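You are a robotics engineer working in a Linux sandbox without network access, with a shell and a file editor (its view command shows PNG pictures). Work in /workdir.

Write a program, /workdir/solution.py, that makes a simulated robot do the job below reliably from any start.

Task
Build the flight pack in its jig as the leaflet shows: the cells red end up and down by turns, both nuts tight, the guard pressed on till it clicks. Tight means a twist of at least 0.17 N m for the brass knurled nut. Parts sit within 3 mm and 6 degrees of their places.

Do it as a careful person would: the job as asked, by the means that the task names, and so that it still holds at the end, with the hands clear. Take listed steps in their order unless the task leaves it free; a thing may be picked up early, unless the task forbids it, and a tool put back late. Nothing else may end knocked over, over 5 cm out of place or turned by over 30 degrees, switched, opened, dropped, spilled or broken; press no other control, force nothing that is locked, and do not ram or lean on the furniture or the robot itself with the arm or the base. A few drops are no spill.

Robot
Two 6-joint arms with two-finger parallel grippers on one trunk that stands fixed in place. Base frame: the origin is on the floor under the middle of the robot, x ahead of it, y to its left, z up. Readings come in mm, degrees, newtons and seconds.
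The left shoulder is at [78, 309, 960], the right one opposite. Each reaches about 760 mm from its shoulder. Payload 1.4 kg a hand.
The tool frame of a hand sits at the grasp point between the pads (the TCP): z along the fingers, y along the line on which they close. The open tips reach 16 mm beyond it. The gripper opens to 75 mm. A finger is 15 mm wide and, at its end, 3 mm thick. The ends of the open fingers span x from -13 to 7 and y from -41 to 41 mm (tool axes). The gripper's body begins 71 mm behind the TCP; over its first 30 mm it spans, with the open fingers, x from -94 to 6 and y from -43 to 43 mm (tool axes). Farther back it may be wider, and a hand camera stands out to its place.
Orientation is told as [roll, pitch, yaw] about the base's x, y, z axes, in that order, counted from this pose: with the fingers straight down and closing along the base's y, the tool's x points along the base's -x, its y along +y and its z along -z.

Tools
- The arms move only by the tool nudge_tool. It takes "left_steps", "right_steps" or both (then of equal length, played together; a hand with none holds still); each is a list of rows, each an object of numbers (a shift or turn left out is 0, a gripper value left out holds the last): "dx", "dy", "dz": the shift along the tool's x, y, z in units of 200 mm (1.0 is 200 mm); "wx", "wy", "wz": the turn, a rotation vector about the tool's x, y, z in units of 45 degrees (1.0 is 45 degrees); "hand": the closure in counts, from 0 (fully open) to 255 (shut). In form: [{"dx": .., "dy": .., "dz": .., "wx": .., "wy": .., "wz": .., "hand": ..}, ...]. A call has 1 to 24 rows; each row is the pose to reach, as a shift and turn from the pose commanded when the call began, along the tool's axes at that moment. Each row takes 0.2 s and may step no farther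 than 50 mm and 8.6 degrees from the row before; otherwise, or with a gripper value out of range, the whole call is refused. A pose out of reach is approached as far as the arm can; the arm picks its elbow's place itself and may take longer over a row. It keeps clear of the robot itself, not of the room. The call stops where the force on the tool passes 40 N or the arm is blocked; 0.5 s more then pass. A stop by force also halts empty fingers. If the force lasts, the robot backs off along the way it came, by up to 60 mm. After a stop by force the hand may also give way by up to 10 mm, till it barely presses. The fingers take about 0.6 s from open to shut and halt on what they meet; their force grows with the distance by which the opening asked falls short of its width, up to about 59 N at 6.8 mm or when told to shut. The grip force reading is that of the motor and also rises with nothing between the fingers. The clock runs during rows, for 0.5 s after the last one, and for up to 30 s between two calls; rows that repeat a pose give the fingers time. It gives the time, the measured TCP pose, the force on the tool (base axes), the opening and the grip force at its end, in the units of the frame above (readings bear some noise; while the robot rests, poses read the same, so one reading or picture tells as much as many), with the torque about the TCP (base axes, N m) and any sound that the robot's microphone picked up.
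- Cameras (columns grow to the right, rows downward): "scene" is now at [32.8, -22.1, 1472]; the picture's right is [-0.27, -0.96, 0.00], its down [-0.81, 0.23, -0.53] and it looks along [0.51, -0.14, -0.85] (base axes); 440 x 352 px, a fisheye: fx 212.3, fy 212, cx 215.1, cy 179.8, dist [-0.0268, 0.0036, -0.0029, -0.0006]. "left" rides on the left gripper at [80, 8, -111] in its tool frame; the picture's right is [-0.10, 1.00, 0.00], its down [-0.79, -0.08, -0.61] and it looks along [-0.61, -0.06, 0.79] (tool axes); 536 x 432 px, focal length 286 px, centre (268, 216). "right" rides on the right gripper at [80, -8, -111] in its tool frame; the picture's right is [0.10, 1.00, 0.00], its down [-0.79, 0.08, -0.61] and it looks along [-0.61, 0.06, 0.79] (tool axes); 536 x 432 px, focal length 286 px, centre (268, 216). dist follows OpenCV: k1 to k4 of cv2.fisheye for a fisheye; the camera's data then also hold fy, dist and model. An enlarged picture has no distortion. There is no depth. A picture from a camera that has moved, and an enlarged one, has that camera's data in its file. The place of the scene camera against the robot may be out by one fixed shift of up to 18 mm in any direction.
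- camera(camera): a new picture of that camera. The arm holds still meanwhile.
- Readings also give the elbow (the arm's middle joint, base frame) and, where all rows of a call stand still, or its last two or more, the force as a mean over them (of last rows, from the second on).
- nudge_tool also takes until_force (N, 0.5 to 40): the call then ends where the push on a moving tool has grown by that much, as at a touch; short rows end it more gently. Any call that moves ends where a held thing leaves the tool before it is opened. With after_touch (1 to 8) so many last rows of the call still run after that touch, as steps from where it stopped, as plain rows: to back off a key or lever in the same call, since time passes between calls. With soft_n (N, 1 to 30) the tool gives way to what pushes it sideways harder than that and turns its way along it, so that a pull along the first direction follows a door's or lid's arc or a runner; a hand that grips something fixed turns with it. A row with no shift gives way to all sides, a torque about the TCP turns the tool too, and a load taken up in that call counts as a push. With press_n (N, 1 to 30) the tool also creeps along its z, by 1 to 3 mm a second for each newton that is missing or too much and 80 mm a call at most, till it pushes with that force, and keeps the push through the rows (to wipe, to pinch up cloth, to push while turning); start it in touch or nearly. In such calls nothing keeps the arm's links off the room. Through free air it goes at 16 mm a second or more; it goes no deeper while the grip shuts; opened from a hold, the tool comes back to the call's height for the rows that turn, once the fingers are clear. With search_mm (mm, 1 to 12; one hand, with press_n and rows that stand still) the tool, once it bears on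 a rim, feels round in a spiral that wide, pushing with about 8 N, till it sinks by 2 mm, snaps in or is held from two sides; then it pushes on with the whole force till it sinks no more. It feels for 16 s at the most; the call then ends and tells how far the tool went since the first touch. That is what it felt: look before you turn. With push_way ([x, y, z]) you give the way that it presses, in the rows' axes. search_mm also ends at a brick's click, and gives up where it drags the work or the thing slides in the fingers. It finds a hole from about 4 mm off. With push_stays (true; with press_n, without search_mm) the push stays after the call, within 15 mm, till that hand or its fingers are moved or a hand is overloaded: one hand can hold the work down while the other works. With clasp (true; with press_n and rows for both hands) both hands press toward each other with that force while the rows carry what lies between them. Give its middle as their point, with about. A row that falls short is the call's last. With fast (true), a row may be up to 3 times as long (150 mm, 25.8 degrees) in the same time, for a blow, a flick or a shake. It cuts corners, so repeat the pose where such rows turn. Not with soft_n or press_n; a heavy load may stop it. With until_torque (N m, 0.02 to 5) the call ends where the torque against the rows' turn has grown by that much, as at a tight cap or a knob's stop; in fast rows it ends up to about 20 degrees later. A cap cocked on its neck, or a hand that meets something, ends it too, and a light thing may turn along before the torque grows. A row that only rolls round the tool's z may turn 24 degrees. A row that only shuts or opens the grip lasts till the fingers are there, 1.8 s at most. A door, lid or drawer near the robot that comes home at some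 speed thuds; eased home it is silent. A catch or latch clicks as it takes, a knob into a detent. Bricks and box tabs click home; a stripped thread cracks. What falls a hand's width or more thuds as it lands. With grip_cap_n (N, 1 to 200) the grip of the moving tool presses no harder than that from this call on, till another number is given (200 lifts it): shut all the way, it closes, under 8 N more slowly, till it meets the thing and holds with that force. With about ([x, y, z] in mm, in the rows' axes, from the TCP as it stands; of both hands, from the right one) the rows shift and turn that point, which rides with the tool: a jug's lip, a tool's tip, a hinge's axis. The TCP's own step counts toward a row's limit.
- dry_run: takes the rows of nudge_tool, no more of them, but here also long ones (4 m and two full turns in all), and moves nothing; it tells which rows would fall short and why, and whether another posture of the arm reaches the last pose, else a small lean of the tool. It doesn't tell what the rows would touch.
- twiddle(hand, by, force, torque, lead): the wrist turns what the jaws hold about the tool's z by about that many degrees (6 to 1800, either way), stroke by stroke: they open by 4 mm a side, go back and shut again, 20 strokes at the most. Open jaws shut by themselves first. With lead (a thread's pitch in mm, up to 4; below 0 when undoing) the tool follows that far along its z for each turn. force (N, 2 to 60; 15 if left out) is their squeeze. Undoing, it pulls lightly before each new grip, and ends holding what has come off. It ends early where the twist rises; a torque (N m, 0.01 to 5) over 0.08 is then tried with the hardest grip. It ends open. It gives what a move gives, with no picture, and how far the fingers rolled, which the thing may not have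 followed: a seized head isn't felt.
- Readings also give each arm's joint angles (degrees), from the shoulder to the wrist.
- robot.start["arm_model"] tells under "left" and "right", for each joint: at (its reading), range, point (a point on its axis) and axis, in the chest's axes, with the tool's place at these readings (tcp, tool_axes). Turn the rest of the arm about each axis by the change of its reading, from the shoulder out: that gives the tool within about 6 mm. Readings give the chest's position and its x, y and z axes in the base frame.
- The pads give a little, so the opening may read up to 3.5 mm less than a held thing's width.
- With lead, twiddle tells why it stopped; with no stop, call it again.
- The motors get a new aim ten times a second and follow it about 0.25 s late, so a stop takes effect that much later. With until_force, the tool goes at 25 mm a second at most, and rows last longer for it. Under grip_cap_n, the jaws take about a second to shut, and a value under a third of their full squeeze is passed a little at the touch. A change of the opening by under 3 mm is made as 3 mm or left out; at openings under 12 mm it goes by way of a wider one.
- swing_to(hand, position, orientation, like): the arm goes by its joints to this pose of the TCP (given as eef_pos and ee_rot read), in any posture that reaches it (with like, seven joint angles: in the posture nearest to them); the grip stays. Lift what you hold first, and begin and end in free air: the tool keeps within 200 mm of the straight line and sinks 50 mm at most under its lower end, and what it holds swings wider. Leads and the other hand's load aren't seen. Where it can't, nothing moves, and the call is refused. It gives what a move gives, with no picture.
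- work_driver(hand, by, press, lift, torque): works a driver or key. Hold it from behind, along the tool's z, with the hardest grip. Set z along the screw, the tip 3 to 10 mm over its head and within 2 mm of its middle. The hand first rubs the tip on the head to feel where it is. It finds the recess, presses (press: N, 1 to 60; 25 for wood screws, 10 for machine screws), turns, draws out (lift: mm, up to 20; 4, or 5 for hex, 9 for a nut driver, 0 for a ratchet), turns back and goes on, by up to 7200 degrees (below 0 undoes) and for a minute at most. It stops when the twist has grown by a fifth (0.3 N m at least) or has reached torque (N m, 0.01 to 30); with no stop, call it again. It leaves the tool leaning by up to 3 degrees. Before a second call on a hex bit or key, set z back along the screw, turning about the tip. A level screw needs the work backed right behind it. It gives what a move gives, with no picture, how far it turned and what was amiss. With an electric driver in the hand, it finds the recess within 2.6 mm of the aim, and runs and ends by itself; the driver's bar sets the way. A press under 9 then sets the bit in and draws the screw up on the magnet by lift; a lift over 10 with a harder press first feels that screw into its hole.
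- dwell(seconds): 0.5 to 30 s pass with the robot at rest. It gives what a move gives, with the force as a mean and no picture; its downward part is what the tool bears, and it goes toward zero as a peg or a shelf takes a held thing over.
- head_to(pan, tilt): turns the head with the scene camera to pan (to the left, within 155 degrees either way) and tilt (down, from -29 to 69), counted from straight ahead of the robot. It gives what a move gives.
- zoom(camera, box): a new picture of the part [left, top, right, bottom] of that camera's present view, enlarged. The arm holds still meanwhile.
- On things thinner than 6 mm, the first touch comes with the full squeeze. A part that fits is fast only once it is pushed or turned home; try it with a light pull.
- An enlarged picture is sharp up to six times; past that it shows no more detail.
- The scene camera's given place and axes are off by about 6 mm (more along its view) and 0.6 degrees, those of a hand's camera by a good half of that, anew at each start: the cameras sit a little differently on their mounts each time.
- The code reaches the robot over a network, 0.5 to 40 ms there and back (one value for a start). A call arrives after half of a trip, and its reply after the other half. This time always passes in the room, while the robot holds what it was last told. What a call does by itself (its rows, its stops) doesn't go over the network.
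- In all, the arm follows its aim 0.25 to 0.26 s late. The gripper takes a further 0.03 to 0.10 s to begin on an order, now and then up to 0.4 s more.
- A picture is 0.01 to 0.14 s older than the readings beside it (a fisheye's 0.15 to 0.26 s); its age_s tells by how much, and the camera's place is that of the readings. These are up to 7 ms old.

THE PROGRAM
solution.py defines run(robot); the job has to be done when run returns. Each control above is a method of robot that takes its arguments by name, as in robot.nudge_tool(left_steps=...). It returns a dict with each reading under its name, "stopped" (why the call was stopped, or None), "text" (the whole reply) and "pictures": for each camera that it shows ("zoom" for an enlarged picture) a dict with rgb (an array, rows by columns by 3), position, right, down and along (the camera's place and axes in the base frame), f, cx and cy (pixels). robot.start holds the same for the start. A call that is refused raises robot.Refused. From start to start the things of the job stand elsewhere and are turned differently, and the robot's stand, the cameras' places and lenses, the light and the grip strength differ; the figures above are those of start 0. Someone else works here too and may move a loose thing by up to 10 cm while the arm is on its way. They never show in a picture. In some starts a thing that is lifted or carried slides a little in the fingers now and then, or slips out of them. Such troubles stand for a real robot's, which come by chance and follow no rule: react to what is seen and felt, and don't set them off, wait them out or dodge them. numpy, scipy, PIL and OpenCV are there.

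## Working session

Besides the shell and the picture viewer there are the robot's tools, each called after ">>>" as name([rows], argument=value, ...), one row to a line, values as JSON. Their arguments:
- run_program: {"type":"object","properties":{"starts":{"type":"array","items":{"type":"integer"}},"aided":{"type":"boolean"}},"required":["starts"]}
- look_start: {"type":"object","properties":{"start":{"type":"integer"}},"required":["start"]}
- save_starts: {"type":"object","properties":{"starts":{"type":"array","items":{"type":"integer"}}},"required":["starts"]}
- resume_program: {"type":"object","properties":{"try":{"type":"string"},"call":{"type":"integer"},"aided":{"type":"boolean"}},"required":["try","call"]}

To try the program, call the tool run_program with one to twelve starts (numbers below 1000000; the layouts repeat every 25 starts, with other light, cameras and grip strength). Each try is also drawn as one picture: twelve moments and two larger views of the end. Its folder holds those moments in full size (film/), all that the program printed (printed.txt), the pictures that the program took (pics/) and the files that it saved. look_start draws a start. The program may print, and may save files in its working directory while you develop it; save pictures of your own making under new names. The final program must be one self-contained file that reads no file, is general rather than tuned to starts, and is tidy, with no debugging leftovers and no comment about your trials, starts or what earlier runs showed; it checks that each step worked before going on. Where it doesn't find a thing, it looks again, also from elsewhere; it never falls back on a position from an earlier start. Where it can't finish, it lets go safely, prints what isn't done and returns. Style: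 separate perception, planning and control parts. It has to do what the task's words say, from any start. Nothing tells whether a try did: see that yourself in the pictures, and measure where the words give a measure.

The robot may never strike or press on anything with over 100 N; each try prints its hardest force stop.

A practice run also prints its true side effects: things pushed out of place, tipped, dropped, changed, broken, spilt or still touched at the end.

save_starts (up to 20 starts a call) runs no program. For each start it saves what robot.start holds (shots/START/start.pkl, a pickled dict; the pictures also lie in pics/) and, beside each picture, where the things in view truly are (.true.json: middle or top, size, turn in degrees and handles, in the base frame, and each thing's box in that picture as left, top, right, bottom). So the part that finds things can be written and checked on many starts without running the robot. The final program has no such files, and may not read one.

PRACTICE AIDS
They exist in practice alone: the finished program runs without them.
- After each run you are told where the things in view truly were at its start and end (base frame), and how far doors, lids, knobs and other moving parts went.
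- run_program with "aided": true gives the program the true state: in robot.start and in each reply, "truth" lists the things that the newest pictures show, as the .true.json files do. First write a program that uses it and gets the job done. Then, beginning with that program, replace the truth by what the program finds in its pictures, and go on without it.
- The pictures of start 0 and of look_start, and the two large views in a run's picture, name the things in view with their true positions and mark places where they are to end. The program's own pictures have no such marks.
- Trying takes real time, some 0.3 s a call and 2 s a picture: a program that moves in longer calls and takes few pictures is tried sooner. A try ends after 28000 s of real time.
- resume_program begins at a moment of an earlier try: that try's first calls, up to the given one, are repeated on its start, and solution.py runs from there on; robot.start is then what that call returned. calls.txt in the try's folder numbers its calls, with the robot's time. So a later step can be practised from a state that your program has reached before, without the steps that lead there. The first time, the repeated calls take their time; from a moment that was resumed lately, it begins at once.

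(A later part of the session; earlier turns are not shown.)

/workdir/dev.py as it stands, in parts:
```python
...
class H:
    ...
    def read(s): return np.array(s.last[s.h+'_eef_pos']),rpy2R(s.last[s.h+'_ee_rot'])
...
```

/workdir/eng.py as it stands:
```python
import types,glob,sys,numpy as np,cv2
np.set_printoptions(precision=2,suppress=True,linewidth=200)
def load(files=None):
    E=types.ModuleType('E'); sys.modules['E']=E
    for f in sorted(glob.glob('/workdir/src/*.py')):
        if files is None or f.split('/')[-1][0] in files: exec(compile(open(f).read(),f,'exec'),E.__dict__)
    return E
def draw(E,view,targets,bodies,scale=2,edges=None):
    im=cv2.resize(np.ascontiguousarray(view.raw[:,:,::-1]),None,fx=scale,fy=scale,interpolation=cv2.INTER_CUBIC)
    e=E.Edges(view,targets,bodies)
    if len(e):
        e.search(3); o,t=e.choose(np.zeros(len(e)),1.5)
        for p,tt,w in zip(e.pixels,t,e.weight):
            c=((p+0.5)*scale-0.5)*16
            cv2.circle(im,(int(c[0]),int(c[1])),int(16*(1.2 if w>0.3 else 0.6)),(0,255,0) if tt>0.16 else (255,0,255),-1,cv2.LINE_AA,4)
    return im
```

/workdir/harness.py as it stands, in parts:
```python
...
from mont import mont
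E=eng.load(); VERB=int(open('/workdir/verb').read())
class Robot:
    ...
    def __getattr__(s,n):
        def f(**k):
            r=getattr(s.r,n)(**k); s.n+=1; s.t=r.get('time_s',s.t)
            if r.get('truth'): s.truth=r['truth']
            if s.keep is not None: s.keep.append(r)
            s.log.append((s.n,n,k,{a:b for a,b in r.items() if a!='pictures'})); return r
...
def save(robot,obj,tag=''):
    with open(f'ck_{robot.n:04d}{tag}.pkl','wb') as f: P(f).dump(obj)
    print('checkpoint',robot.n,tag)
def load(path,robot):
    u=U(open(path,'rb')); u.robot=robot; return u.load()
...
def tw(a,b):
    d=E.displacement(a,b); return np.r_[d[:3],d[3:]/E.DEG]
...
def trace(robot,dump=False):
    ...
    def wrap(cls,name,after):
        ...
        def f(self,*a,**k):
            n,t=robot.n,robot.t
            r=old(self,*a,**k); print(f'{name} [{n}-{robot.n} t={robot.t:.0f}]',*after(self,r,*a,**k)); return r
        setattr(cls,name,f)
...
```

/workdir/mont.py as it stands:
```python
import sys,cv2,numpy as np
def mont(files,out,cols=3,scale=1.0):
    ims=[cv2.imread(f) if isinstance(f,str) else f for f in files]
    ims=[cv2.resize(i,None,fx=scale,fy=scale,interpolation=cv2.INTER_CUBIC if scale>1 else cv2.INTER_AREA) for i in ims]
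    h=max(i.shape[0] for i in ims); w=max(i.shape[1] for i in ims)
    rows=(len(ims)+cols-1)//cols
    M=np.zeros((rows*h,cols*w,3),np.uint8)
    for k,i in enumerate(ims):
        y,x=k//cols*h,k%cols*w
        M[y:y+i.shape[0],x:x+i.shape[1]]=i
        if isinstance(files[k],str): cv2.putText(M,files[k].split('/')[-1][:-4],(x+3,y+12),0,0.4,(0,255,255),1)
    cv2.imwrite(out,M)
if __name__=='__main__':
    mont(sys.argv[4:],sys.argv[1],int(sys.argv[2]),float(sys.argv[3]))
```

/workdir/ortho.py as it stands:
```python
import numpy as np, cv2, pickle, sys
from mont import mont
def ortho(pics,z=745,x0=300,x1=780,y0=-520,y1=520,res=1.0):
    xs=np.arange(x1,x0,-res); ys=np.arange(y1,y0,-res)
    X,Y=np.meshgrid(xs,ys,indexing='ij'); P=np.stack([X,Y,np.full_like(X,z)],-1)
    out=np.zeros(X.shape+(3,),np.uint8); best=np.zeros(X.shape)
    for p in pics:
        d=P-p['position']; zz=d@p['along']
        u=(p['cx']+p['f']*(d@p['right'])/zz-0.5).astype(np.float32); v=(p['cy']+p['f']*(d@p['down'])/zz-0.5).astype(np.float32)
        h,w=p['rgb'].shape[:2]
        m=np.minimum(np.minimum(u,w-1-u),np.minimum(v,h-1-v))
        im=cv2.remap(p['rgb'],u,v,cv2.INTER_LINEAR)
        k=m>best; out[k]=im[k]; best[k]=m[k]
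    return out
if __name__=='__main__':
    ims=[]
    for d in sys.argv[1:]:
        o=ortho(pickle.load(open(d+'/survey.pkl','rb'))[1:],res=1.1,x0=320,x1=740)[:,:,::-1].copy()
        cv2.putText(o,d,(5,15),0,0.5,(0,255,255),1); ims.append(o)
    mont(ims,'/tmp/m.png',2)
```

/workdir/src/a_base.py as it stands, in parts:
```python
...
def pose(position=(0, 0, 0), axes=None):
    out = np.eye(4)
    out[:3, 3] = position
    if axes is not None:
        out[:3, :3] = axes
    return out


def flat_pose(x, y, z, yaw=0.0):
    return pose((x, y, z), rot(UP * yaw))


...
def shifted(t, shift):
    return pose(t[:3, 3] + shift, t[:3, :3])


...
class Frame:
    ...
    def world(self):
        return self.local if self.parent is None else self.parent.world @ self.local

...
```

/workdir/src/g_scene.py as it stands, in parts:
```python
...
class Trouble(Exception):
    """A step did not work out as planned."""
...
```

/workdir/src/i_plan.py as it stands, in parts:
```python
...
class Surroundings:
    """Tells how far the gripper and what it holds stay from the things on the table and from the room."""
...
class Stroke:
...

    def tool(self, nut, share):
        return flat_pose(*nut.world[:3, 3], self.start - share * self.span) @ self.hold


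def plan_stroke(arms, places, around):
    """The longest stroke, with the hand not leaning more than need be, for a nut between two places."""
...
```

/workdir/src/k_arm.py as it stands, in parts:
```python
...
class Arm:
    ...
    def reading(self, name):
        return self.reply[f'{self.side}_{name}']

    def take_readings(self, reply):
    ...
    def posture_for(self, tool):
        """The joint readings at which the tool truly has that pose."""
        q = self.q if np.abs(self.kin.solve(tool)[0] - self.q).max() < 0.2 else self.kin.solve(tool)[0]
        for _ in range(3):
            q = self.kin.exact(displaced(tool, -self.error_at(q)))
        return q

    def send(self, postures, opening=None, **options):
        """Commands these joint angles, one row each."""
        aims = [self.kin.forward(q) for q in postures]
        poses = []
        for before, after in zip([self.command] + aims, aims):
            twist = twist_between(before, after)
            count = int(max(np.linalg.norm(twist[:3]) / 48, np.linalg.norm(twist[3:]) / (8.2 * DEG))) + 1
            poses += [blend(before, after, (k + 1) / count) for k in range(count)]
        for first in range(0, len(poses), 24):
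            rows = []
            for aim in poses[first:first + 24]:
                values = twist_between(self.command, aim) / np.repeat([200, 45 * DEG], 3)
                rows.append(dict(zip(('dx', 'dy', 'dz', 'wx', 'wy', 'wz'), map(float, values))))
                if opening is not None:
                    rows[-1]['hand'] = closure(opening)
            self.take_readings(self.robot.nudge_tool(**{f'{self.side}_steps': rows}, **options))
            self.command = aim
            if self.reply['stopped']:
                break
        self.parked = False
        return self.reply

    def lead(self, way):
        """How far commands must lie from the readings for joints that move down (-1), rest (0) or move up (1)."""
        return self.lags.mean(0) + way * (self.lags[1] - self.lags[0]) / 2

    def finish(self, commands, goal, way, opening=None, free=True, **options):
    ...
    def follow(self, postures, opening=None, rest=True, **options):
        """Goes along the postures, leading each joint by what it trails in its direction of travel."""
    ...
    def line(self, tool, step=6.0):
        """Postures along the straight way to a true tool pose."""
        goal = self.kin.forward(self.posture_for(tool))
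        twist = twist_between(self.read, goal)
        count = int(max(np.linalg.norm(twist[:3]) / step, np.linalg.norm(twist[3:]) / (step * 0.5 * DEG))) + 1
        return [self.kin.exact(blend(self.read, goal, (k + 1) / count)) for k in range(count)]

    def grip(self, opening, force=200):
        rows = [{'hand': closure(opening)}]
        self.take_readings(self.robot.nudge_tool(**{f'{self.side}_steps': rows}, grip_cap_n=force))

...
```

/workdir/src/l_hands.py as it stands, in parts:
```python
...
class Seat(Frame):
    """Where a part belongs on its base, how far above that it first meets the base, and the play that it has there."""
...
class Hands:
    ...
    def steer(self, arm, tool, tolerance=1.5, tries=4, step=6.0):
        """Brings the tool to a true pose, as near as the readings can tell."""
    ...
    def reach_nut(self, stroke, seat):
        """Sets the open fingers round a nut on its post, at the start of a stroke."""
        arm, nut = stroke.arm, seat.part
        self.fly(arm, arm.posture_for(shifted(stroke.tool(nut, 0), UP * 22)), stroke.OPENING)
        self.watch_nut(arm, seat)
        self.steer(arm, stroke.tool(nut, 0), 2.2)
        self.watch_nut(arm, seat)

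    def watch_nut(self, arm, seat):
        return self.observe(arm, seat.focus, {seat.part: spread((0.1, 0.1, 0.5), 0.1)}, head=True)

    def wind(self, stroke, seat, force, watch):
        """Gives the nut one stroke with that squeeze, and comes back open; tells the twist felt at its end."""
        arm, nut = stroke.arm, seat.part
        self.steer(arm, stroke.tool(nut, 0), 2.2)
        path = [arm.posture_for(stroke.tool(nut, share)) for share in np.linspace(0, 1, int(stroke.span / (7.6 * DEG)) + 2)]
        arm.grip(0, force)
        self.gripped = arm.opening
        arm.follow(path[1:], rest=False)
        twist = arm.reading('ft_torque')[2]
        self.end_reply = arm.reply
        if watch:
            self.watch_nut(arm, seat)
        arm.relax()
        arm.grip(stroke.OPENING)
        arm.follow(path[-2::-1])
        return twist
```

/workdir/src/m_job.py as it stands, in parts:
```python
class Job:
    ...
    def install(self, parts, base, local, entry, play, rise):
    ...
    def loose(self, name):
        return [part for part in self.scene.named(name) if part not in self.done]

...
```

>>> resume_program(try="029_start1", call=792, aided=true)

```text
start 1: the program ran to its end; ended at 1103 s after 19 calls; force stops 0; side effects: none; picture: runs/030_start1/film.png
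truly, at the start (base frame, mm): cell shell middle [388.0, -329.0, 786.0], turned -90.0 degrees; lithium cell middle [478.0, 164.0, 776.0], turned -90.0 degrees; lithium cell middle [478.0, 216.0, 776.0], turned -90.0 degrees; lithium cell middle [534.0, 113.0, 776.0], turned -90.0 degrees; lithium cell middle [534.0, 216.0, 776.0], turned -90.0 degrees; lithium cell middle [478.0, 112.0, 776.0], turned -90.0 degrees; orange spacer frame middle [456.0, -311.0, 745.0], turned -90.0 degrees; green contact board middle [623.0, -288.0, 750.0], turned -31.0 degrees; blue pack cover middle [398.0, -81.0, 745.0], turned -68.0 degrees; brass knurled nut middle [428.0, 72.0, 746.0], turned 86.0 degrees; brass knurled nut middle [413.0, 194.0, 746.0], turned -107.0 degrees; red connector guard middle [446.0, 288.0, 747.0], turned -82.0 degrees
truly, at the end (base frame, mm): cell shell middle [525.0, -71.0, 792.0], turned -90.0 degrees; lithium cell middle [525.0, -60.0, 782.0], turned -179.0 degrees; lithium cell middle [526.0, -81.0, 782.0], turned -99.0 degrees; lithium cell middle [525.0, -17.0, 782.0], turned -68.0 degrees; lithium cell middle [525.0, -38.0, 782.0], turned -150.0 degrees; orange spacer frame middle [525.0, -71.0, 806.0], turned 90.0 degrees; green contact board middle [525.0, -71.0, 825.0], turned -90.0 degrees; blue pack cover middle [525.0, -71.0, 822.0], turned -90.0 degrees; brass knurled nut middle [525.0, 4.0, 834.0], turned 106.0 degrees; brass knurled nut middle [414.0, 194.0, 746.0], turned -107.0 degrees; red connector guard middle [446.0, 288.0, 747.0], turned -82.0 degrees; flight pack leaflet middle [730.0, -52.0, 885.0], turned -88.0 degrees
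time_s: 1079.9
left_eef_pos: [199.7, 479.8, 977.9]
left_ee_r  [73.1, 315.9, 1224.0]
right_eef_pos: [406.5, 194.0, 790.6]
right_ee_rot: [3.8, -36.2, 47.7]
right_contact_force: [0.0, -0.7, -0.7]
right_ft_torque: [0.06, 0.01, 0.04]
right_width: 20.2
right_grasp_force: 51.3
right_joint angles: [54.6, 62.5, 0.0, 57.8, 23.3, 90.3, 5.6]
right_elbow: [207.1, -93.2, 1081.8]
right joints allow a turn about the tool's z of: [110.0, -120.0]
chest position: [-0.1, -0.0, 960.1]
chest axes: [[1.0, 0.0, 0.0], [0.0, 1.0, 0.0], [0.0, 0.0, 1.0]]
head pan, tilt: [-0.1, 58.1] None ['stopped', 'text', 'time_s', 'left_eef_pos', 'left_ee_rot', 'left_contact_force', 'left_ft_torque', 'left_width', 'left_grasp_force', 'left_joint angles', 'left_elbow', 'right_eef_pos', 'right_ee_rot', 'right_contact_force', 'right_ft_torque', 'right_width', 'right_grasp_force', 'right_joint angles', 'right_elbow', "right joints allow a turn about the tool's z of", 'chest position', 'chest axes', 'head pan, tilt', 'truth', 'pictures', 'arm_model'] 20.2
[('brass knurled nut', [525.0, 4.0, 834.0], 106.0, 0), ('brass knurled nut', [412.0, 191.0, 770.0], -107.0, 1)]
after stop [-2.95  6.06 -6.52 -1.68 -2.99 -2.73] [[ -0.03  -5.8    0.28  -6.22]
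 [  1.17  10.45   2.18  10.43]
 [  0.38 -13.73   1.12 -13.86]
 [ -0.6   -2.09  -1.81  -2.2 ]
 [ -0.08  -5.49  -0.62  -5.78]
 [ -0.12  -4.99  -0.73  -5.08]]
, 65.4, 0.0, 34.6, 42.7, 86.3, 2.0]
right_elbow: [221.9, -96.1, 1070.1]
chest position: [-0.1, -0.0, 960.1]
chest axes: [[1.0, 0.0, 0.0], [0.0, 1.0, 0.0], [0.0, 0.0, 1.0]]
head pan, tilt: [-0.1, 58.1] 0.7000000000000455
[ 2.23  3.03  1.54  0.97 -0.92 -0.15]
after swing [-0.18 -0.07  0.68 -0.28  0.07  0.03] [[ 2.91 -3.27  3.03 -3.38]
 [-0.78  1.15 -0.97  0.33]
 [ 2.19 -1.7   2.21 -0.  ]
 [ 2.42 -2.68  2.93 -3.79]
 [ 2.63 -2.31  2.49 -2.53]
 [ 2.49 -2.3   2.41 -2.49]]
, 66.9, 0.0, 31.7, 44.7, 85.3, 1.3]
right_elbow: [222.0, -93.1, 1064.0]
chest position: [-0.1, -0.0, 960.1]
chest axes: [[1.0, 0.0, 0.0], [0.0, 1.0, 0.0], [0.0, 0.0, 1.0]]
head pan, tilt: [-0.1, 58.1] 0.7000000000000455
[-1.33 -0.54  0.47 -0.25  0.15  0.01]
after swing [-0.13  1.68 -2.57  0.77  0.14 -0.07] [[ 2.97 -3.34  3.08 -3.23]
 [-1.    4.7  -1.97  5.  ]
 [ 2.11 -7.83  3.56 -8.14]
 [ 2.44 -0.23  1.62 -0.74]
 [ 2.49 -2.41  2.61 -2.14]
 [ 2.25 -2.57  2.43 -2.38]]
```

```bash
cd /workdir; ls runs/030_start1/pics; tail -20 runs/030_start1/calls.txt; ls runs/028_start1/pics | head -20; python - <<'EOF'
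import cv2,glob,numpy as np,json
a=sorted(glob.glob('runs/028_start1/pics/*793_right.png'))[0]; b=sorted(glob.glob('runs/030_start1/pics/*793_right.png'))[0]
ims=[cv2.resize(cv2.imread(f)[100:260,180:340],None,fx=4,fy=4,interpolation=cv2.INTER_CUBIC) for f in(a,b)]
cv2.imwrite('/tmp/m.jpg',np.hstack(ims))
for f in (a,b): print(json.load(open(f.replace('png','json'))))
EOF
```

```text
851_right.json
851_right.png
792 1079.9 s nudge_tool
793 1079.9 s camera
794 1081.5 s nudge_tool
795 1081.8 s nudge_tool
796 1083.4 s nudge_tool
797 1084.9 s nudge_tool
798 1086.4 s nudge_tool
799 1087.3 s nudge_tool
800 1088.0 s swing_to
801 1089.6 s nudge_tool
802 1091.1 s nudge_tool
803 1092.8 s nudge_tool
804 1094.3 s nudge_tool
805 1095.2 s nudge_tool
806 1095.9 s swing_to
807 1097.4 s nudge_tool
808 1098.9 s nudge_tool
809 1100.6 s nudge_tool
810 1102.1 s nudge_tool
811 1103.2 s nudge_tool
1004_right.json
1004_right.png
1005_zoom.json
1005_zoom.png
1006_zoom.json
1006_zoom.png
1025_right.json
1025_right.png
1026_zoom.json
1026_zoom.png
1027_zoom.json
1027_zoom.png
1035_right.json
1035_right.png
1036_zoom.json
1036_zoom.png
1037_zoom.json
1037_zoom.png
1045_right.json
1045_right.pngTraceback (most recent call last):
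  File "<stdin>", line 2, in <module>
IndexError: list index out of range
```

View /tmp/m.jpg

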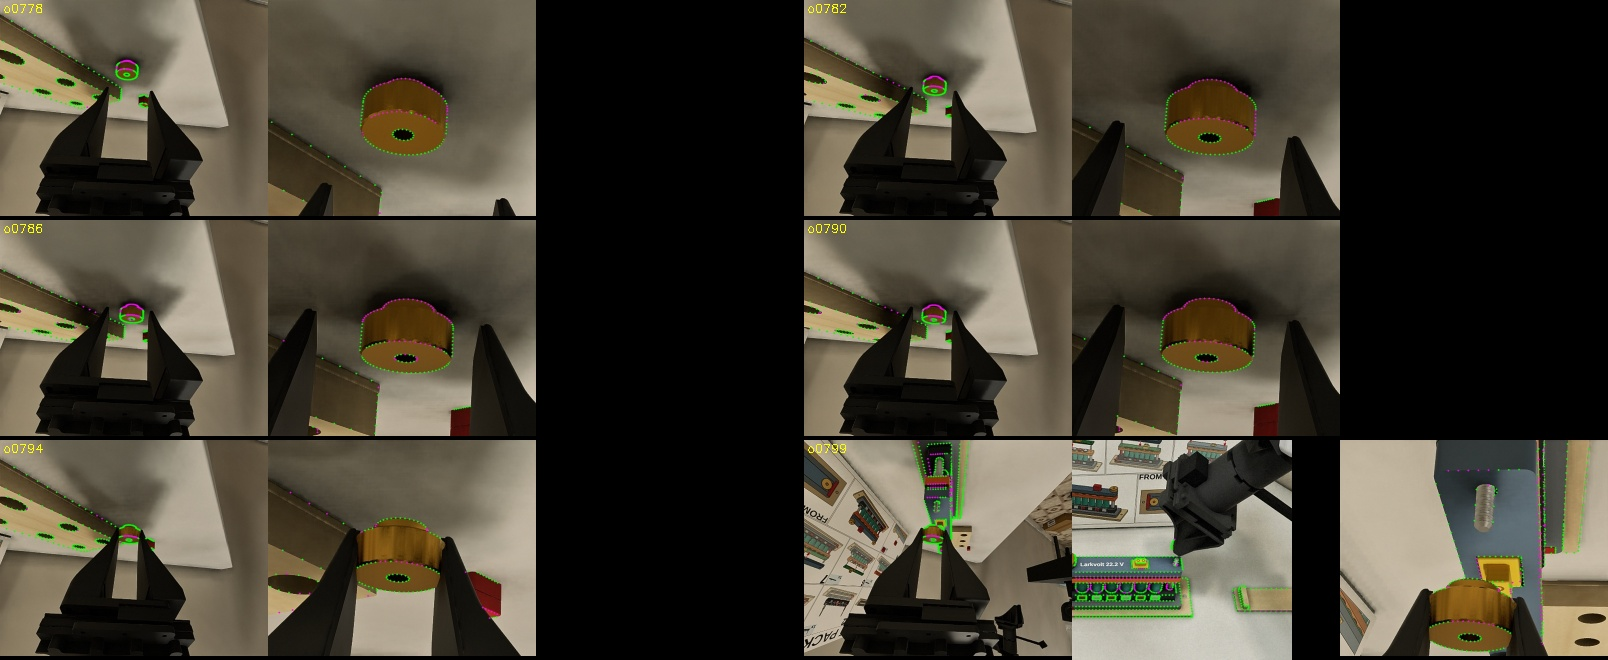

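```bash
cd /workdir; python - <<'EOF'
import cv2,glob,numpy as np,json
a='runs/028_start1/pics/851_right.png'; b='runs/030_start1/pics/851_right.png'
ims=[cv2.resize(cv2.imread(f)[100:260,180:340],None,fx=4,fy=4,interpolation=cv2.INTER_CUBIC) for f in(a,b)]
cv2.imwrite('/tmp/m2.jpg',np.hstack(ims))
for f in (a,b): print(json.load(open(f.replace('png','json'))))
EOF
```

```text
[ WARN:0@0.011] global loadsave.cpp:275 findDecoder imread_('runs/028_start1/pics/851_right.png'): can't open/read file: check file path/integrity
Traceback (most recent call last):
  File "<stdin>", line 3, in <module>
TypeError: 'NoneType' object is not subscriptable
```

View /tmp/m2.jpg

```text
The path /tmp/m2.jpg does not exist. Please provide a valid path.
```

```bash
cd /workdir; ls runs/028_start1/pics | grep png | sort -n | head -20 | tr '\n' ' '; python - <<'EOF'
import cv2,glob,numpy as np,json
fs=sorted([f for f in glob.glob('runs/028_start1/pics/*_right.png')],key=lambda f:int(f.split('/')[-1].split('_')[0]))
a=fs[4]; b='runs/030_start1/pics/851_right.png'; print(a)
ims=[cv2.resize(cv2.imread(f)[100:260,180:340],None,fx=4,fy=4,interpolation=cv2.INTER_CUBIC) for f in(a,b)]
cv2.imwrite('/tmp/m2.jpg',np.hstack(ims))
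for f in (a,b): print(json.load(open(f.replace('png','json'))))
EOF
```

```text
834_right.png 835_zoom.png 838_right.png 839_zoom.png 842_right.png 843_zoom.png 846_right.png 847_zoom.png 850_right.png 851_zoom.png 854_right.png 855_zoom.png 856_zoom.png 858_right.png 859_zoom.png 860_zoom.png 862_right.png 863_zoom.png 864_zoom.png 866_right.png runs/028_start1/pics/850_right.png
{'position': [330.0, 88.1, 830.7], 'right': [-0.8129, 0.5824, -0.0035], 'down': [0.1564, 0.2242, 0.9619], 'along': [0.561, 0.7814, -0.2734], 'f': 286.3, 'cx': 268.0, 'cy': 216.0, 'age_s': 0.033}
{'position': [330.1, 88.3, 830.9], 'right': [-0.8129, 0.5824, -0.0034], 'down': [0.1564, 0.2239, 0.962], 'along': [0.561, 0.7815, -0.2731], 'f': 286.3, 'cx': 268.0, 'cy': 216.0, 'age_s': 0.033}
```

View /tmp/m2.jpg

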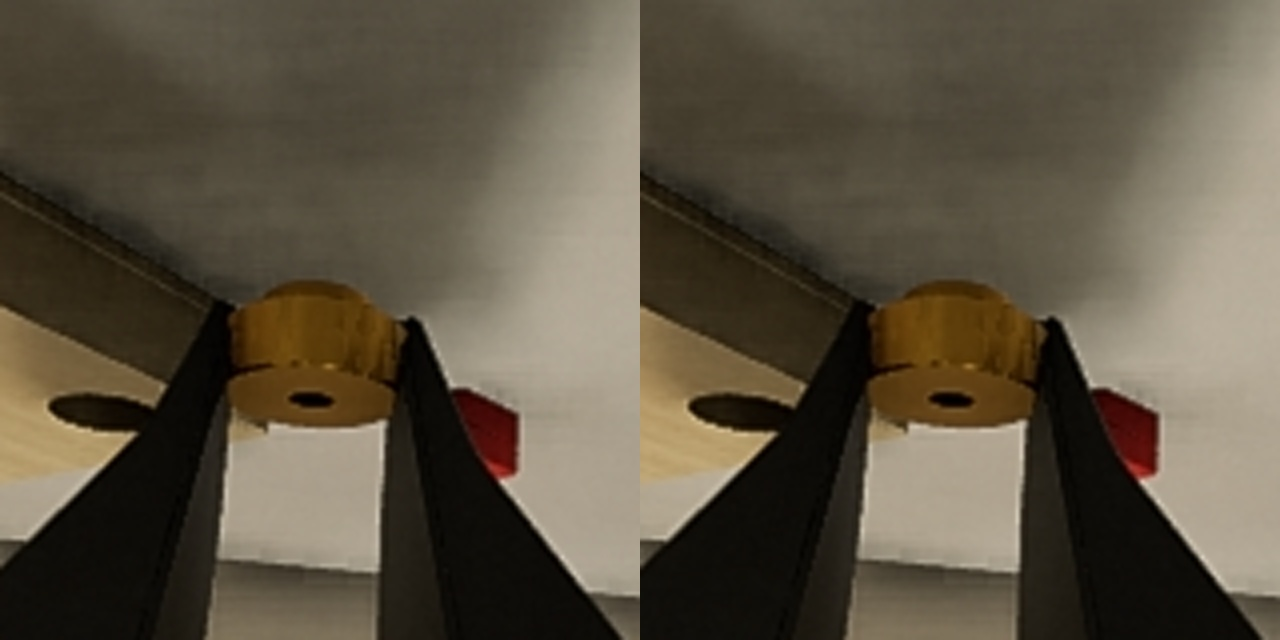

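```bash
cd /workdir
cat t_plan.py; echo; cat t_scene.py; ls shots/0 shots/0/pics; ls runs/006_start3 runs/011_start3 runs/012_start3 | head -60
```

```text
import eng,pickle,numpy as np,cv2,glob,json,time,sys
E=eng.load('abcdefghik')
class R: pass
def desc(t):
    if t is None: return None
    f=lambda T,o:'(lean %d yaw %d room %d op %d)'%(np.degrees(np.arcsin(-T[2,0])),np.degrees(np.arctan2(-T[0,1],T[1,1])),np.degrees(t.arm.kin.solve(T)[1]),o-t.width)
    return '%s %.1f %s %s x%d'%(t.arm.side[0],t.cost,f(t.take_tool,t.take_opening),f(t.leave_tool,t.leave_opening),E.apply(E.inverse(t.source.place)@t.take_tool,E.TIP)[0])
for s in map(int,sys.argv[1:]):
    r=R(); r.start=pickle.load(open(f'shots/{s}/start.pkl','rb')); arms=[E.Arm(r,h) for h in('left','right')]
    B,walls,leaf,cam=pickle.load(open(f'/tmp/scene{s}.pkl','rb'))
    sc=E.Scene(None); sc.bodies=[E.Body(n,E.SHAPES[n],w) for n,w in B]; sc.walls=walls; sc.leaflet=E.Body('leaflet',E.SHAPES['leaflet'],leaf)
    S=sc.named('jig')[0].world@E.pose((0,0,5.5)); print('start',s,S[:3,3])
    cells=sorted(sc.named('cell'),key=lambda c:-c.world[2,2])
    steps=[(sc.named('shell')[0],S,25)]+[(c,S@E.pose((E.POCKETS[k],0,4))@E.resting('cell',E.OVER if k%2 else E.UPRIGHT),35) for c,k in zip(cells,(0,2,4,1,3,5))]
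    steps+=[(sc.named(n)[0],S@E.pose((0,0,z)),103-z) for n,z in(('spacer',54.5),('board',69),('cover',71))]+[(n,S@E.pose((x,0,81)),22) for n,x in zip(sc.named('nut'),E.POSTS)]+[(sc.named('guard')[0],S@E.pose((26,0,81)),20)]
    for b,goal,rise in steps:
        t0=time.time(); a=E.Surroundings(sc); a2=E.Surroundings(sc,[b],[E.Body(b.name,b.shape,goal)])
        t=E.plan_transfer(arms,E.Stop(b.name,b.world,30,a,True),E.Stop(b.name,goal,rise,a2,False))
        if b.name!='cell' or t is None or t.cost>4: print('  ',b.name,desc(t),'%.1fs'%(time.time()-t0))
        b.local=goal

import eng,pickle,numpy as np,cv2,glob,json,time,sys
from mont import mont
from ortho import ortho
E=eng.load('abcdefg')
def truth(s):
    th={}
    for f in glob.glob(f'shots/{s}/pics/*.true.json'):
        for t in json.load(open(f))['things']: th[(t['name'],tuple(t['centre']))]=t
    return list(th.values())
NM=dict(cell='lithium cell',shell='cell shell',spacer='orange spacer frame',board='green contact board',cover='blue pack cover',nut='brass knurled nut',guard='red connector guard')
ims=[];ST={}
for s in map(int,sys.argv[1:]):
    L=pickle.load(open(f'runs/006_start{s}/survey.pkl','rb'))
    sc=E.Scene(None); g=E.camera_pose(L[1]); sc.head=E.Frame(E.pose(g[:3,3])); sc.camera=E.Frame(E.pose(axes=g[:3,:3]),sc.head)
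    views=[E.View(p,sc.camera) for p in L[1:]]
    sc.overview=lambda:(views,E.Map(views,(300,-600),(770,600)))
    t0=time.time(); sc.survey(); T=truth(s)
    pickle.dump(([(b.name,b.world) for b in sc.bodies],sc.walls,sc.leaflet.world,sc.camera.world),open(f'/tmp/scene{s}.pkl','wb'))
    for v in views:
        gr=E.image_grid(v,1); _,mat,_,lev,own=E.cast(sc.bodies,v.camera.world[:3,3],v.rays(gr).reshape(-1,3))
        key=(own*100+mat*2+lev).reshape(gr.shape[:2]).astype(np.float32); inner=(cv2.erode(key,np.ones((3,3)))==cv2.dilate(key,np.ones((3,3)))).ravel()
        rgb=v.rgb.reshape(-1,3)
        for k in np.unique(key):
            m=(key.ravel()==k)&inner
            if k>=0 and m.sum()>4:
                b=sc.bodies[int(k//100)]; ST.setdefault((b.name+('v' if b.world[2,2]<0 else ''),E.MATERIALS[int(k%100//2)],int(k%2)),[]).append(np.median(rgb[m],0))
    rows=[]
    for b in sc.bodies:
        c=[t for t in T if t['name']==NM.get(b.name)]
        if c:
            t=min(c,key=lambda t:np.linalg.norm(t['centre']-b.centre))
            rows.append((b.name,b.centre-t['centre'],E.wrap(E.yaw_of(b.world)-t['yaw']*E.DEG,2*np.pi/(E.SYMMETRY[b.name] or 1e9))/E.DEG,E.tilt_of(b.world)/E.DEG-t['tilt']))
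    m=np.median([r[1] for r in rows],0)
    print(s,'%.1fs'%(time.time()-t0),len(sc.bodies),[round(E.agreement(c,views,sc.bodies),2) for c in sc.named('cell')],'head',sc.head.local[:3,3]-g[:3,3],E.rotvec(sc.head.local[:3,:3])/E.DEG,'off',m,[(r[0],(r[1]-m).round(1).tolist(),round(r[2]),round(r[3])) for r in rows if np.abs(r[1]-m).max()>2.5 or abs(r[2])>2 or abs(r[3])>2])
    o=ortho([dict(p,position=sc.camera.world[:3,3],right=sc.camera.world[:3,0],down=sc.camera.world[:3,1],along=sc.camera.world[:3,2]) for p in L[1:]],z=740,res=2.5,x0=300,x1=850,y0=-750,y1=750)[:,:,::-1].copy()
    px=lambda p:(int((750-p[1])/2.5),int((850-p[0])/2.5))
    for w in sc.walls: cv2.line(o,px(E.apply(w,(0,-500,0))),px(E.apply(w,(0,500,0))),(0,255,255),1)
    cv2.line(o,px(E.apply(sc.leaflet.world,(-220,0,0))),px(E.apply(sc.leaflet.world,(220,0,0))),(0,0,255),1)
    ims.append(o)
mont(ims,'/tmp/m.png',2)
for k in sorted(ST): print(k,np.median(ST[k],0).round(),np.std(ST[k],0).round())
shots/0:
pics
start.pkl

shots/0/pics:
000_left.json
000_left.png
000_left.true.json
000_right.json
000_right.png
000_right.true.json
000_scene.json
000_scene.png
000_scene.true.json
runs/006_start3:
calls.txt
film
film.png
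pics
printed.txt
solution.py
survey.pkl

runs/011_start3:
calls.txt
film
film.png
log.pkl
pics
printed.txt
solution.py

runs/012_start3:
calls.txt
film
film.png
log.pkl
pics
printed.txt
solution.py
```

```bash
cd /workdir; python - <<'EOF'
p='src/l_hands.py'; s=open(p).read()
i=s.index('    def wind(')
s=s[:i]+'''    def wind(self, stroke, seat, force, watch):
        """Gives the nut one stroke with that squeeze, and comes back open; tells the twist felt at its end."""
        arm, nut = stroke.arm, seat.part
        shares = np.linspace(0, 1, int(stroke.span / (8 * DEG)) + 2)
        self.steer(arm, stroke.tool(nut, 0), 2.2)
        arm.grip(0, force)
        if abs(arm.opening - 21) > 2:
            raise Trouble('the nut is not between the fingers')
        self.gripped = arm.opening
        arm.follow([arm.posture_for(stroke.tool(nut, share, -1.5)) for share in shares[1:]], rest=False)
        twist = arm.reading('ft_torque')[2]
        self.end_reply = arm.reply
        if watch:
            self.watch_nut(arm, seat)
        way_back = [(1, 5), *((share, 10) for share in shares[::-1]), (0, 6), (0, 3), (0, 0.5)]
        arm.follow([arm.q] * 3 + [arm.posture_for(stroke.tool(nut, *spot)) for spot in way_back], stroke.OPENING)
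        return twist
'''
s=s.replace("shifted(stroke.tool(nut, 0), UP * 22)","stroke.tool(nut, 0, 22)")
open(p,'w').write(s)
p='src/i_plan.py'; s=open(p).read()
s=s.replace('''    def tool(self, nut, share):
        return flat_pose(*nut.world[:3, 3], self.start - share * self.span) @ self.hold''','''    def tool(self, nut, share, lift=0.0):
        return flat_pose(*(nut.world[:3, 3] + UP * lift), self.start - share * self.span) @ self.hold''')
open(p,'w').write(s)
p='src/k_arm.py'; s=open(p).read()
s=s.replace('''            self.take_readings(self.robot.nudge_tool(**{f'{self.side}_steps': rows}, **options))
            self.command = aim
            if self.reply['stopped']:
                break
        self.parked = False
        return self.reply
''','''            self.parked = False
            self.take_readings(self.robot.nudge_tool(**{f'{self.side}_steps': rows}, **options))
            self.command = aim
            if self.reply['stopped']:
                self.command = self.read
                raise Trouble(self.reply['stopped'])
''')
open(p,'w').write(s)
p='harness.py'; s=open(p).read()
s=s.replace("t={robot.t:.0f}]'","t={robot.t:.0f} r={time.time()-T0:.0f}]'").replace("E=eng.load();","T0=time.time(); E=eng.load();")
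s=s.replace("            if r.get('truth')","            if r.get('stopped') or 'ound' in r.get('text','') or 'heard' in r.get('text',''): print('!!',s.n,n,r.get('stopped'),[l for l in r['text'].split('\\n') if 'ound' in l or 'heard' in l or 'top' in l])\n            if r.get('truth')")
open(p,'w').write(s)
EOF
cat > solution.py <<'EOF'
import sys; sys.path.insert(0,'/workdir')
from harness import *
D=np.repeat([1,E.DEG],3)
def run(robot):
    robot=Robot(robot,770); trace(robot)
    J,seat1,st1=load('/workdir/runs/026_start1/ck_0770.pkl',robot); H=J.hands
    arm=st1.arm; J.done.append(seat1.part); shell=J.done[0]
    arm.follow(arm.line(E.shifted(arm.tool.world,E.UP*25)))
    nuts=lambda:[(t['centre'],t['yaw'],t['tilt']) for t in robot.truth if 'nut' in t['name']]
    s=J.install(J.loose('nut'),shell,E.pose((75,0,85.7)),7.3,1.0,26)
    nut=s.part; seat=E.Seat(nut,shell,shell.world@E.pose((75,0,81)),12,1)
    print(nuts()); save(robot,(J,seat1,st1,seat))
    st=E.plan_stroke(H.arms,[seat.world[:3,3],nut.world[:3,3]],E.Surroundings(J.scene,[nut])); print(st.arm.side,'span',st.span/E.DEG,'lean',np.degrees(np.arccos(-st.hold[2,2])))
    H.reach_nut(st,seat)
    def wind(st,seat,f,look):
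        n=robot.n; tz=H.wind(st,seat,f,look); r=H.end_reply; s=st.arm.side
        print(f,'h %.2f'%seat.height,'T',r[s+'_ft_torque'],'Fz',r[s+'_contact_force'][2],'w',H.gripped,r[s+'_width'],nuts(),robot.t,robot.n-n,'back',tw(st.tool(seat.part,0),st.arm.tool.world)[:3].round(1))
    for k in range(20):
        wind(st,seat,10,k%3==0 or seat.height<2)
        if seat.height<0.8: break
    save(robot,(J,seat1,st1,seat,st))
    for f in (10,10,10,10,15,20): wind(st,seat,f,True)
    save(robot,(J,seat1,st1,seat,st))
    st.arm.follow(st.arm.line(E.shifted(st.arm.tool.world,E.UP*25)))
    H.reach_nut(st1,seat1)
    for f in (10,10,10,15,20,20): wind(st1,seat1,f,True)
    save(robot,(J,seat1,st1,seat,st))
    for f in (30,45,59): wind(st1,seat1,f,True)
    print(time.time()-T0)
EOF
```

```text
(no output)
```

>>> resume_program(try="026_start1", call=770, aided=true)

```text
start 1: the program crashed; ended at 1338 s after 138 calls; force stops 0; side effects: pack nut1 is still touched; picture: runs/031_start1/film.png
truly, at the start (base frame, mm): cell shell middle [388.0, -329.0, 786.0], turned -90.0 degrees; lithium cell middle [478.0, 164.0, 776.0], turned -90.0 degrees; lithium cell middle [478.0, 216.0, 776.0], turned -90.0 degrees; lithium cell middle [534.0, 113.0, 776.0], turned -90.0 degrees; lithium cell middle [534.0, 216.0, 776.0], turned -90.0 degrees; lithium cell middle [478.0, 112.0, 776.0], turned -90.0 degrees; orange spacer frame middle [456.0, -311.0, 745.0], turned -90.0 degrees; green contact board middle [623.0, -288.0, 750.0], turned -31.0 degrees; blue pack cover middle [398.0, -81.0, 745.0], turned -68.0 degrees; brass knurled nut middle [428.0, 72.0, 746.0], turned 86.0 degrees; brass knurled nut middle [413.0, 194.0, 746.0], turned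 -107.0 degrees; red connector guard middle [446.0, 288.0, 747.0], turned -82.0 degrees
truly, at the end (base frame, mm): cell shell middle [526.0, -70.0, 792.0], turned -90.0 degrees; lithium cell middle [526.0, -59.0, 782.0], turned -180.0 degrees; lithium cell middle [526.0, -81.0, 782.0], turned -100.0 degrees; lithium cell middle [526.0, -102.0, 782.0], turned -99.0 degrees; lithium cell middle [526.0, -16.0, 782.0], turned -69.0 degrees; lithium cell middle [526.0, -38.0, 782.0], turned -150.0 degrees; orange spacer frame middle [526.0, -70.0, 806.0], turned 90.0 degrees; green contact board middle [526.0, -70.0, 825.0], turned -90.0 degrees; blue pack cover middle [526.0, -70.0, 822.0], turned -90.0 degrees; brass knurled nut middle [526.0, 5.0, 834.0], turned 105.0 degrees; brass knurled nut middle [525.0, -145.0, 833.0], turned -111.0 degrees; flight pack leaflet middle [730.0, -52.0, 885.0], turned -88.0 degrees
 -145.0, 836.0], 109.0, 0)] 1201.0 7 back [-0.7 -0.4 -0.9]
10 h 3.17 T [-0.09, -0.03, 0.08] Fz -2.4 w 20.7 20.7 [([526.0, 4.0, 834.0], 106.0, 0), ([526.0, -146.0, 835.0], -71.0, 0)] 1217.6 5 back [ 0.1 -0.1 -2.1]
10 h 2.80 T [-0.01, -0.01, 0.07] Fz -0.6 w 21.1 21.1 [([526.0, 4.0, 834.0], 106.0, 0), ([526.0, -146.0, 835.0], 109.0, 0)] 1235.0 8 back [2.1 0.6 3.7]
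10 h 2.80 T [-0.07, -0.04, 0.02] Fz 0.1 w 20.7 20.7 [([526.0, 4.0, 834.0], 106.0, 0), ([526.0, -146.0, 835.0], -71.0, 0)] 1255.4 7 back [-0.5 -1.2 -1.5]
10 h 2.80 T [-0.05, -0.03, 0.04] Fz -0.6 w 21.1 21.1 [([526.0, 4.0, 834.0], 105.0, 0), ([526.0, -146.0, 834.0], 109.0, 0)] 1272.4 5 back [-1.4 -0.6 -1. ]
10 h 2.61 T [-0.01, 0.0, 0.07] Fz -3.4 w 20.7 20.7 [([526.0, 4.0, 834.0], 106.0, 0), ([526.0, -146.0, 834.0], -71.0, 0)] 1289.8 8 back [-1.2  0.3 -4.7]
10 h 2.61 T [-0.04, 0.04, 0.09] Fz -2.6 w 20.7 20.7 [([526.0, 4.0, 834.0], 106.0, 0), ([526.0, -146.0, 833.0], 109.0, 0)] 1308.5 6 back [1.2 1.6 3. ]
10 h 2.61 T [-0.05, -0.02, 0.11] Fz 4.7 w 21.1 21.1 [([526.0, 4.0, 834.0], 105.0, 0), ([526.0, -146.0, 833.0], -71.0, 0)] 1330.8 9 back [-0.2 -0.6  0.7]
!! 908 nudge_tool stopped in row 21 (right hand): the held thing left the tool; the commanded pose is now the measured one ['stopped in row 21 (right hand): the held thing left the tool; the commanded pose is now the measured one']
Traceback (most recent call last):
  File "solution.py", line 19, in run
    wind(st,seat,10,k%3==0 or seat.height<2)
    ~~~~^^^^^^^^^^^^^^^^^^^^^^^^^^^^^^^^^^^^
  File "solution.py", line 16, in wind
    n=robot.n; tz=H.wind(st,seat,f,look); r=H.end_reply; s=st.arm.side
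                  ~~~~~~^^^^^^^^^^^^^^^^
  File "/workdir/src/l_hands.py", line 221, in wind
    arm.follow([arm.posture_for(stroke.tool(nut, share, -1.5)) for share in shares[1:]], rest=False)
    ~~~~~~~~~~^^^^^^^^^^^^^^^^^^^^^^^^^^^^^^^^^^^^^^^^^^^^^^^^^^^^^^^^^^^^^^^^^^^^^^^^^^^^^^^^^^^^^^
  File "/workdir/src/k_arm.py", line 166, in follow
    self.send(commands + commands[-1:], opening)
    ~~~~~~~~~^^^^^^^^^^^^^^^^^^^^^^^^^^^^^^^^^^^
  File "/workdir/src/k_arm.py", line 134, in send
    raise Trouble(self.reply['stopped'])
E.Trouble: stopped in row 21 (right hand): the held thing left the tool; the commanded pose is now the measured one
```

```bash
cd /workdir; cut -c1-220 runs/031_start1/printed.txt | head -40; ls runs/031_start1/o*; python mont.py /tmp/m.jpg 1 1 $(ls runs/031_start1/o* | tail -3)
```

```text
take [771-793 t=1074 r=48] nut right w 20.4 cost 2.5 lean 35/35
bring [793-799 t=1086 r=73]  [ 0.6  1.5 14.4  0.2 -0.  -0.2] F [-1.5, -0.4, -1.1]
align [799-806 t=1089 r=85] [ 0.44  0.14  0.   -0.16  0.04  0.  ] h 7.3
swing [806-807 t=1092 r=90]  [ 0.7 -1.1  1.7 -0.9 -0.   0.3] F [-1.0, 0.3, 0.6]
engage [799-810 t=1092 r=95]  [ 0.4 -0.7  2.2 -0.9  0.   0.3] F [-1.0, 0.3, 0.6]
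lower [810-810 t=1092 r=95] True [ 0.4 -0.7  2.2 -0.9  0.   0.3] F [-1.0, 0.3, 0.6]
press_home [810-814 t=1094 r=105]  [ 0.1  0.  -0.3 -0.1  0.1  0.3] F [2.7, 1.3, 0.9]
[([525.0, 4.0, 834.0], 106.0, 0), ([525.0, -146.0, 838.0], -77.0, 0)]
checkpoint 817 
right span 180.0 lean 9.999999999999975
10 h 4.06 T [-0.07, -0.06, 0.07] Fz 0.7 w 21.4 21.1 [([525.0, 4.0, 834.0], 106.0, 0), ([525.0, -146.0, 837.0], 108.0, 0)] 1129.8 8 back [-0.8  0.2  0.6]
10 h 4.06 T [-0.08, -0.01, 0.06] Fz 2.2 w 20.7 20.7 [([525.0, 4.0, 834.0], 106.0, 0), ([525.0, -146.0, 837.0], -72.0, 0)] 1146.3 5 back [0.1 0.3 1.3]
10 h 4.06 T [-0.05, -0.01, 0.07] Fz 3.7 w 20.9 20.9 [([526.0, 4.0, 834.0], 106.0, 0), ([525.0, -146.0, 837.0], 109.0, 0)] 1163.5 5 back [ 0.9 -0.5  1.7]
10 h 3.17 T [-0.09, -0.04, 0.04] Fz 2.5 w 20.7 20.7 [([526.0, 5.0, 834.0], 106.0, 0), ([526.0, -145.0, 836.0], -71.0, 0)] 1180.6 8 back [-2.7  0.2 -7.5]
10 h 3.17 T [-0.05, 0.0, 0.03] Fz 0.6 w 20.7 20.7 [([526.0, 5.0, 834.0], 106.0, 0), ([526.0, -145.0, 836.0], 109.0, 0)] 1201.0 7 back [-0.7 -0.4 -0.9]
10 h 3.17 T [-0.09, -0.03, 0.08] Fz -2.4 w 20.7 20.7 [([526.0, 4.0, 834.0], 106.0, 0), ([526.0, -146.0, 835.0], -71.0, 0)] 1217.6 5 back [ 0.1 -0.1 -2.1]
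10 h 2.80 T [-0.01, -0.01, 0.07] Fz -0.6 w 21.1 21.1 [([526.0, 4.0, 834.0], 106.0, 0), ([526.0, -146.0, 835.0], 109.0, 0)] 1235.0 8 back [2.1 0.6 3.7]
10 h 2.80 T [-0.07, -0.04, 0.02] Fz 0.1 w 20.7 20.7 [([526.0, 4.0, 834.0], 106.0, 0), ([526.0, -146.0, 835.0], -71.0, 0)] 1255.4 7 back [-0.5 -1.2 -1.5]
10 h 2.80 T [-0.05, -0.03, 0.04] Fz -0.6 w 21.1 21.1 [([526.0, 4.0, 834.0], 105.0, 0), ([526.0, -146.0, 834.0], 109.0, 0)] 1272.4 5 back [-1.4 -0.6 -1. ]
10 h 2.61 T [-0.01, 0.0, 0.07] Fz -3.4 w 20.7 20.7 [([526.0, 4.0, 834.0], 106.0, 0), ([526.0, -146.0, 834.0], -71.0, 0)] 1289.8 8 back [-1.2  0.3 -4.7]
10 h 2.61 T [-0.04, 0.04, 0.09] Fz -2.6 w 20.7 20.7 [([526.0, 4.0, 834.0], 106.0, 0), ([526.0, -146.0, 833.0], 109.0, 0)] 1308.5 6 back [1.2 1.6 3. ]
10 h 2.61 T [-0.05, -0.02, 0.11] Fz 4.7 w 21.1 21.1 [([526.0, 4.0, 834.0], 105.0, 0), ([526.0, -146.0, 833.0], -71.0, 0)] 1330.8 9 back [-0.2 -0.6  0.7]
!! 908 nudge_tool stopped in row 21 (right hand): the held thing left the tool; the commanded pose is now the measured one ['stopped in row 21 (right hand): the held thing left the tool; the commanded pose is now the mea
Traceback (most recent call last):
  File "solution.py", line 19, in run
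    wind(st,seat,10,k%3==0 or seat.height<2)
    ~~~~^^^^^^^^^^^^^^^^^^^^^^^^^^^^^^^^^^^^
  File "solution.py", line 16, in wind
    n=robot.n; tz=H.wind(st,seat,f,look); r=H.end_reply; s=st.arm.side
                  ~~~~~~^^^^^^^^^^^^^^^^
  File "/workdir/src/l_hands.py", line 221, in wind
    arm.follow([arm.posture_for(stroke.tool(nut, share, -1.5)) for share in shares[1:]], rest=False)
    ~~~~~~~~~~^^^^^^^^^^^^^^^^^^^^^^^^^^^^^^^^^^^^^^^^^^^^^^^^^^^^^^^^^^^^^^^^^^^^^^^^^^^^^^^^^^^^^^
  File "/workdir/src/k_arm.py", line 166, in follow
    self.send(commands + commands[-1:], opening)
    ~~~~~~~~~^^^^^^^^^^^^^^^^^^^^^^^^^^^^^^^^^^^
runs/031_start1/o0777.jpg
runs/031_start1/o0783.jpg
runs/031_start1/o0786.jpg
runs/031_start1/o0789.jpg
runs/031_start1/o0793.jpg
runs/031_start1/o0798.jpg
runs/031_start1/o0802.jpg
runs/031_start1/o0806.jpg
runs/031_start1/o0810.jpg
runs/031_start1/o0814.jpg
runs/031_start1/o0821.jpg
runs/031_start1/o0825.jpg
runs/031_start1/o0831.jpg
runs/031_start1/o0849.jpg
runs/031_start1/o0869.jpg
runs/031_start1/o0889.jpg
```

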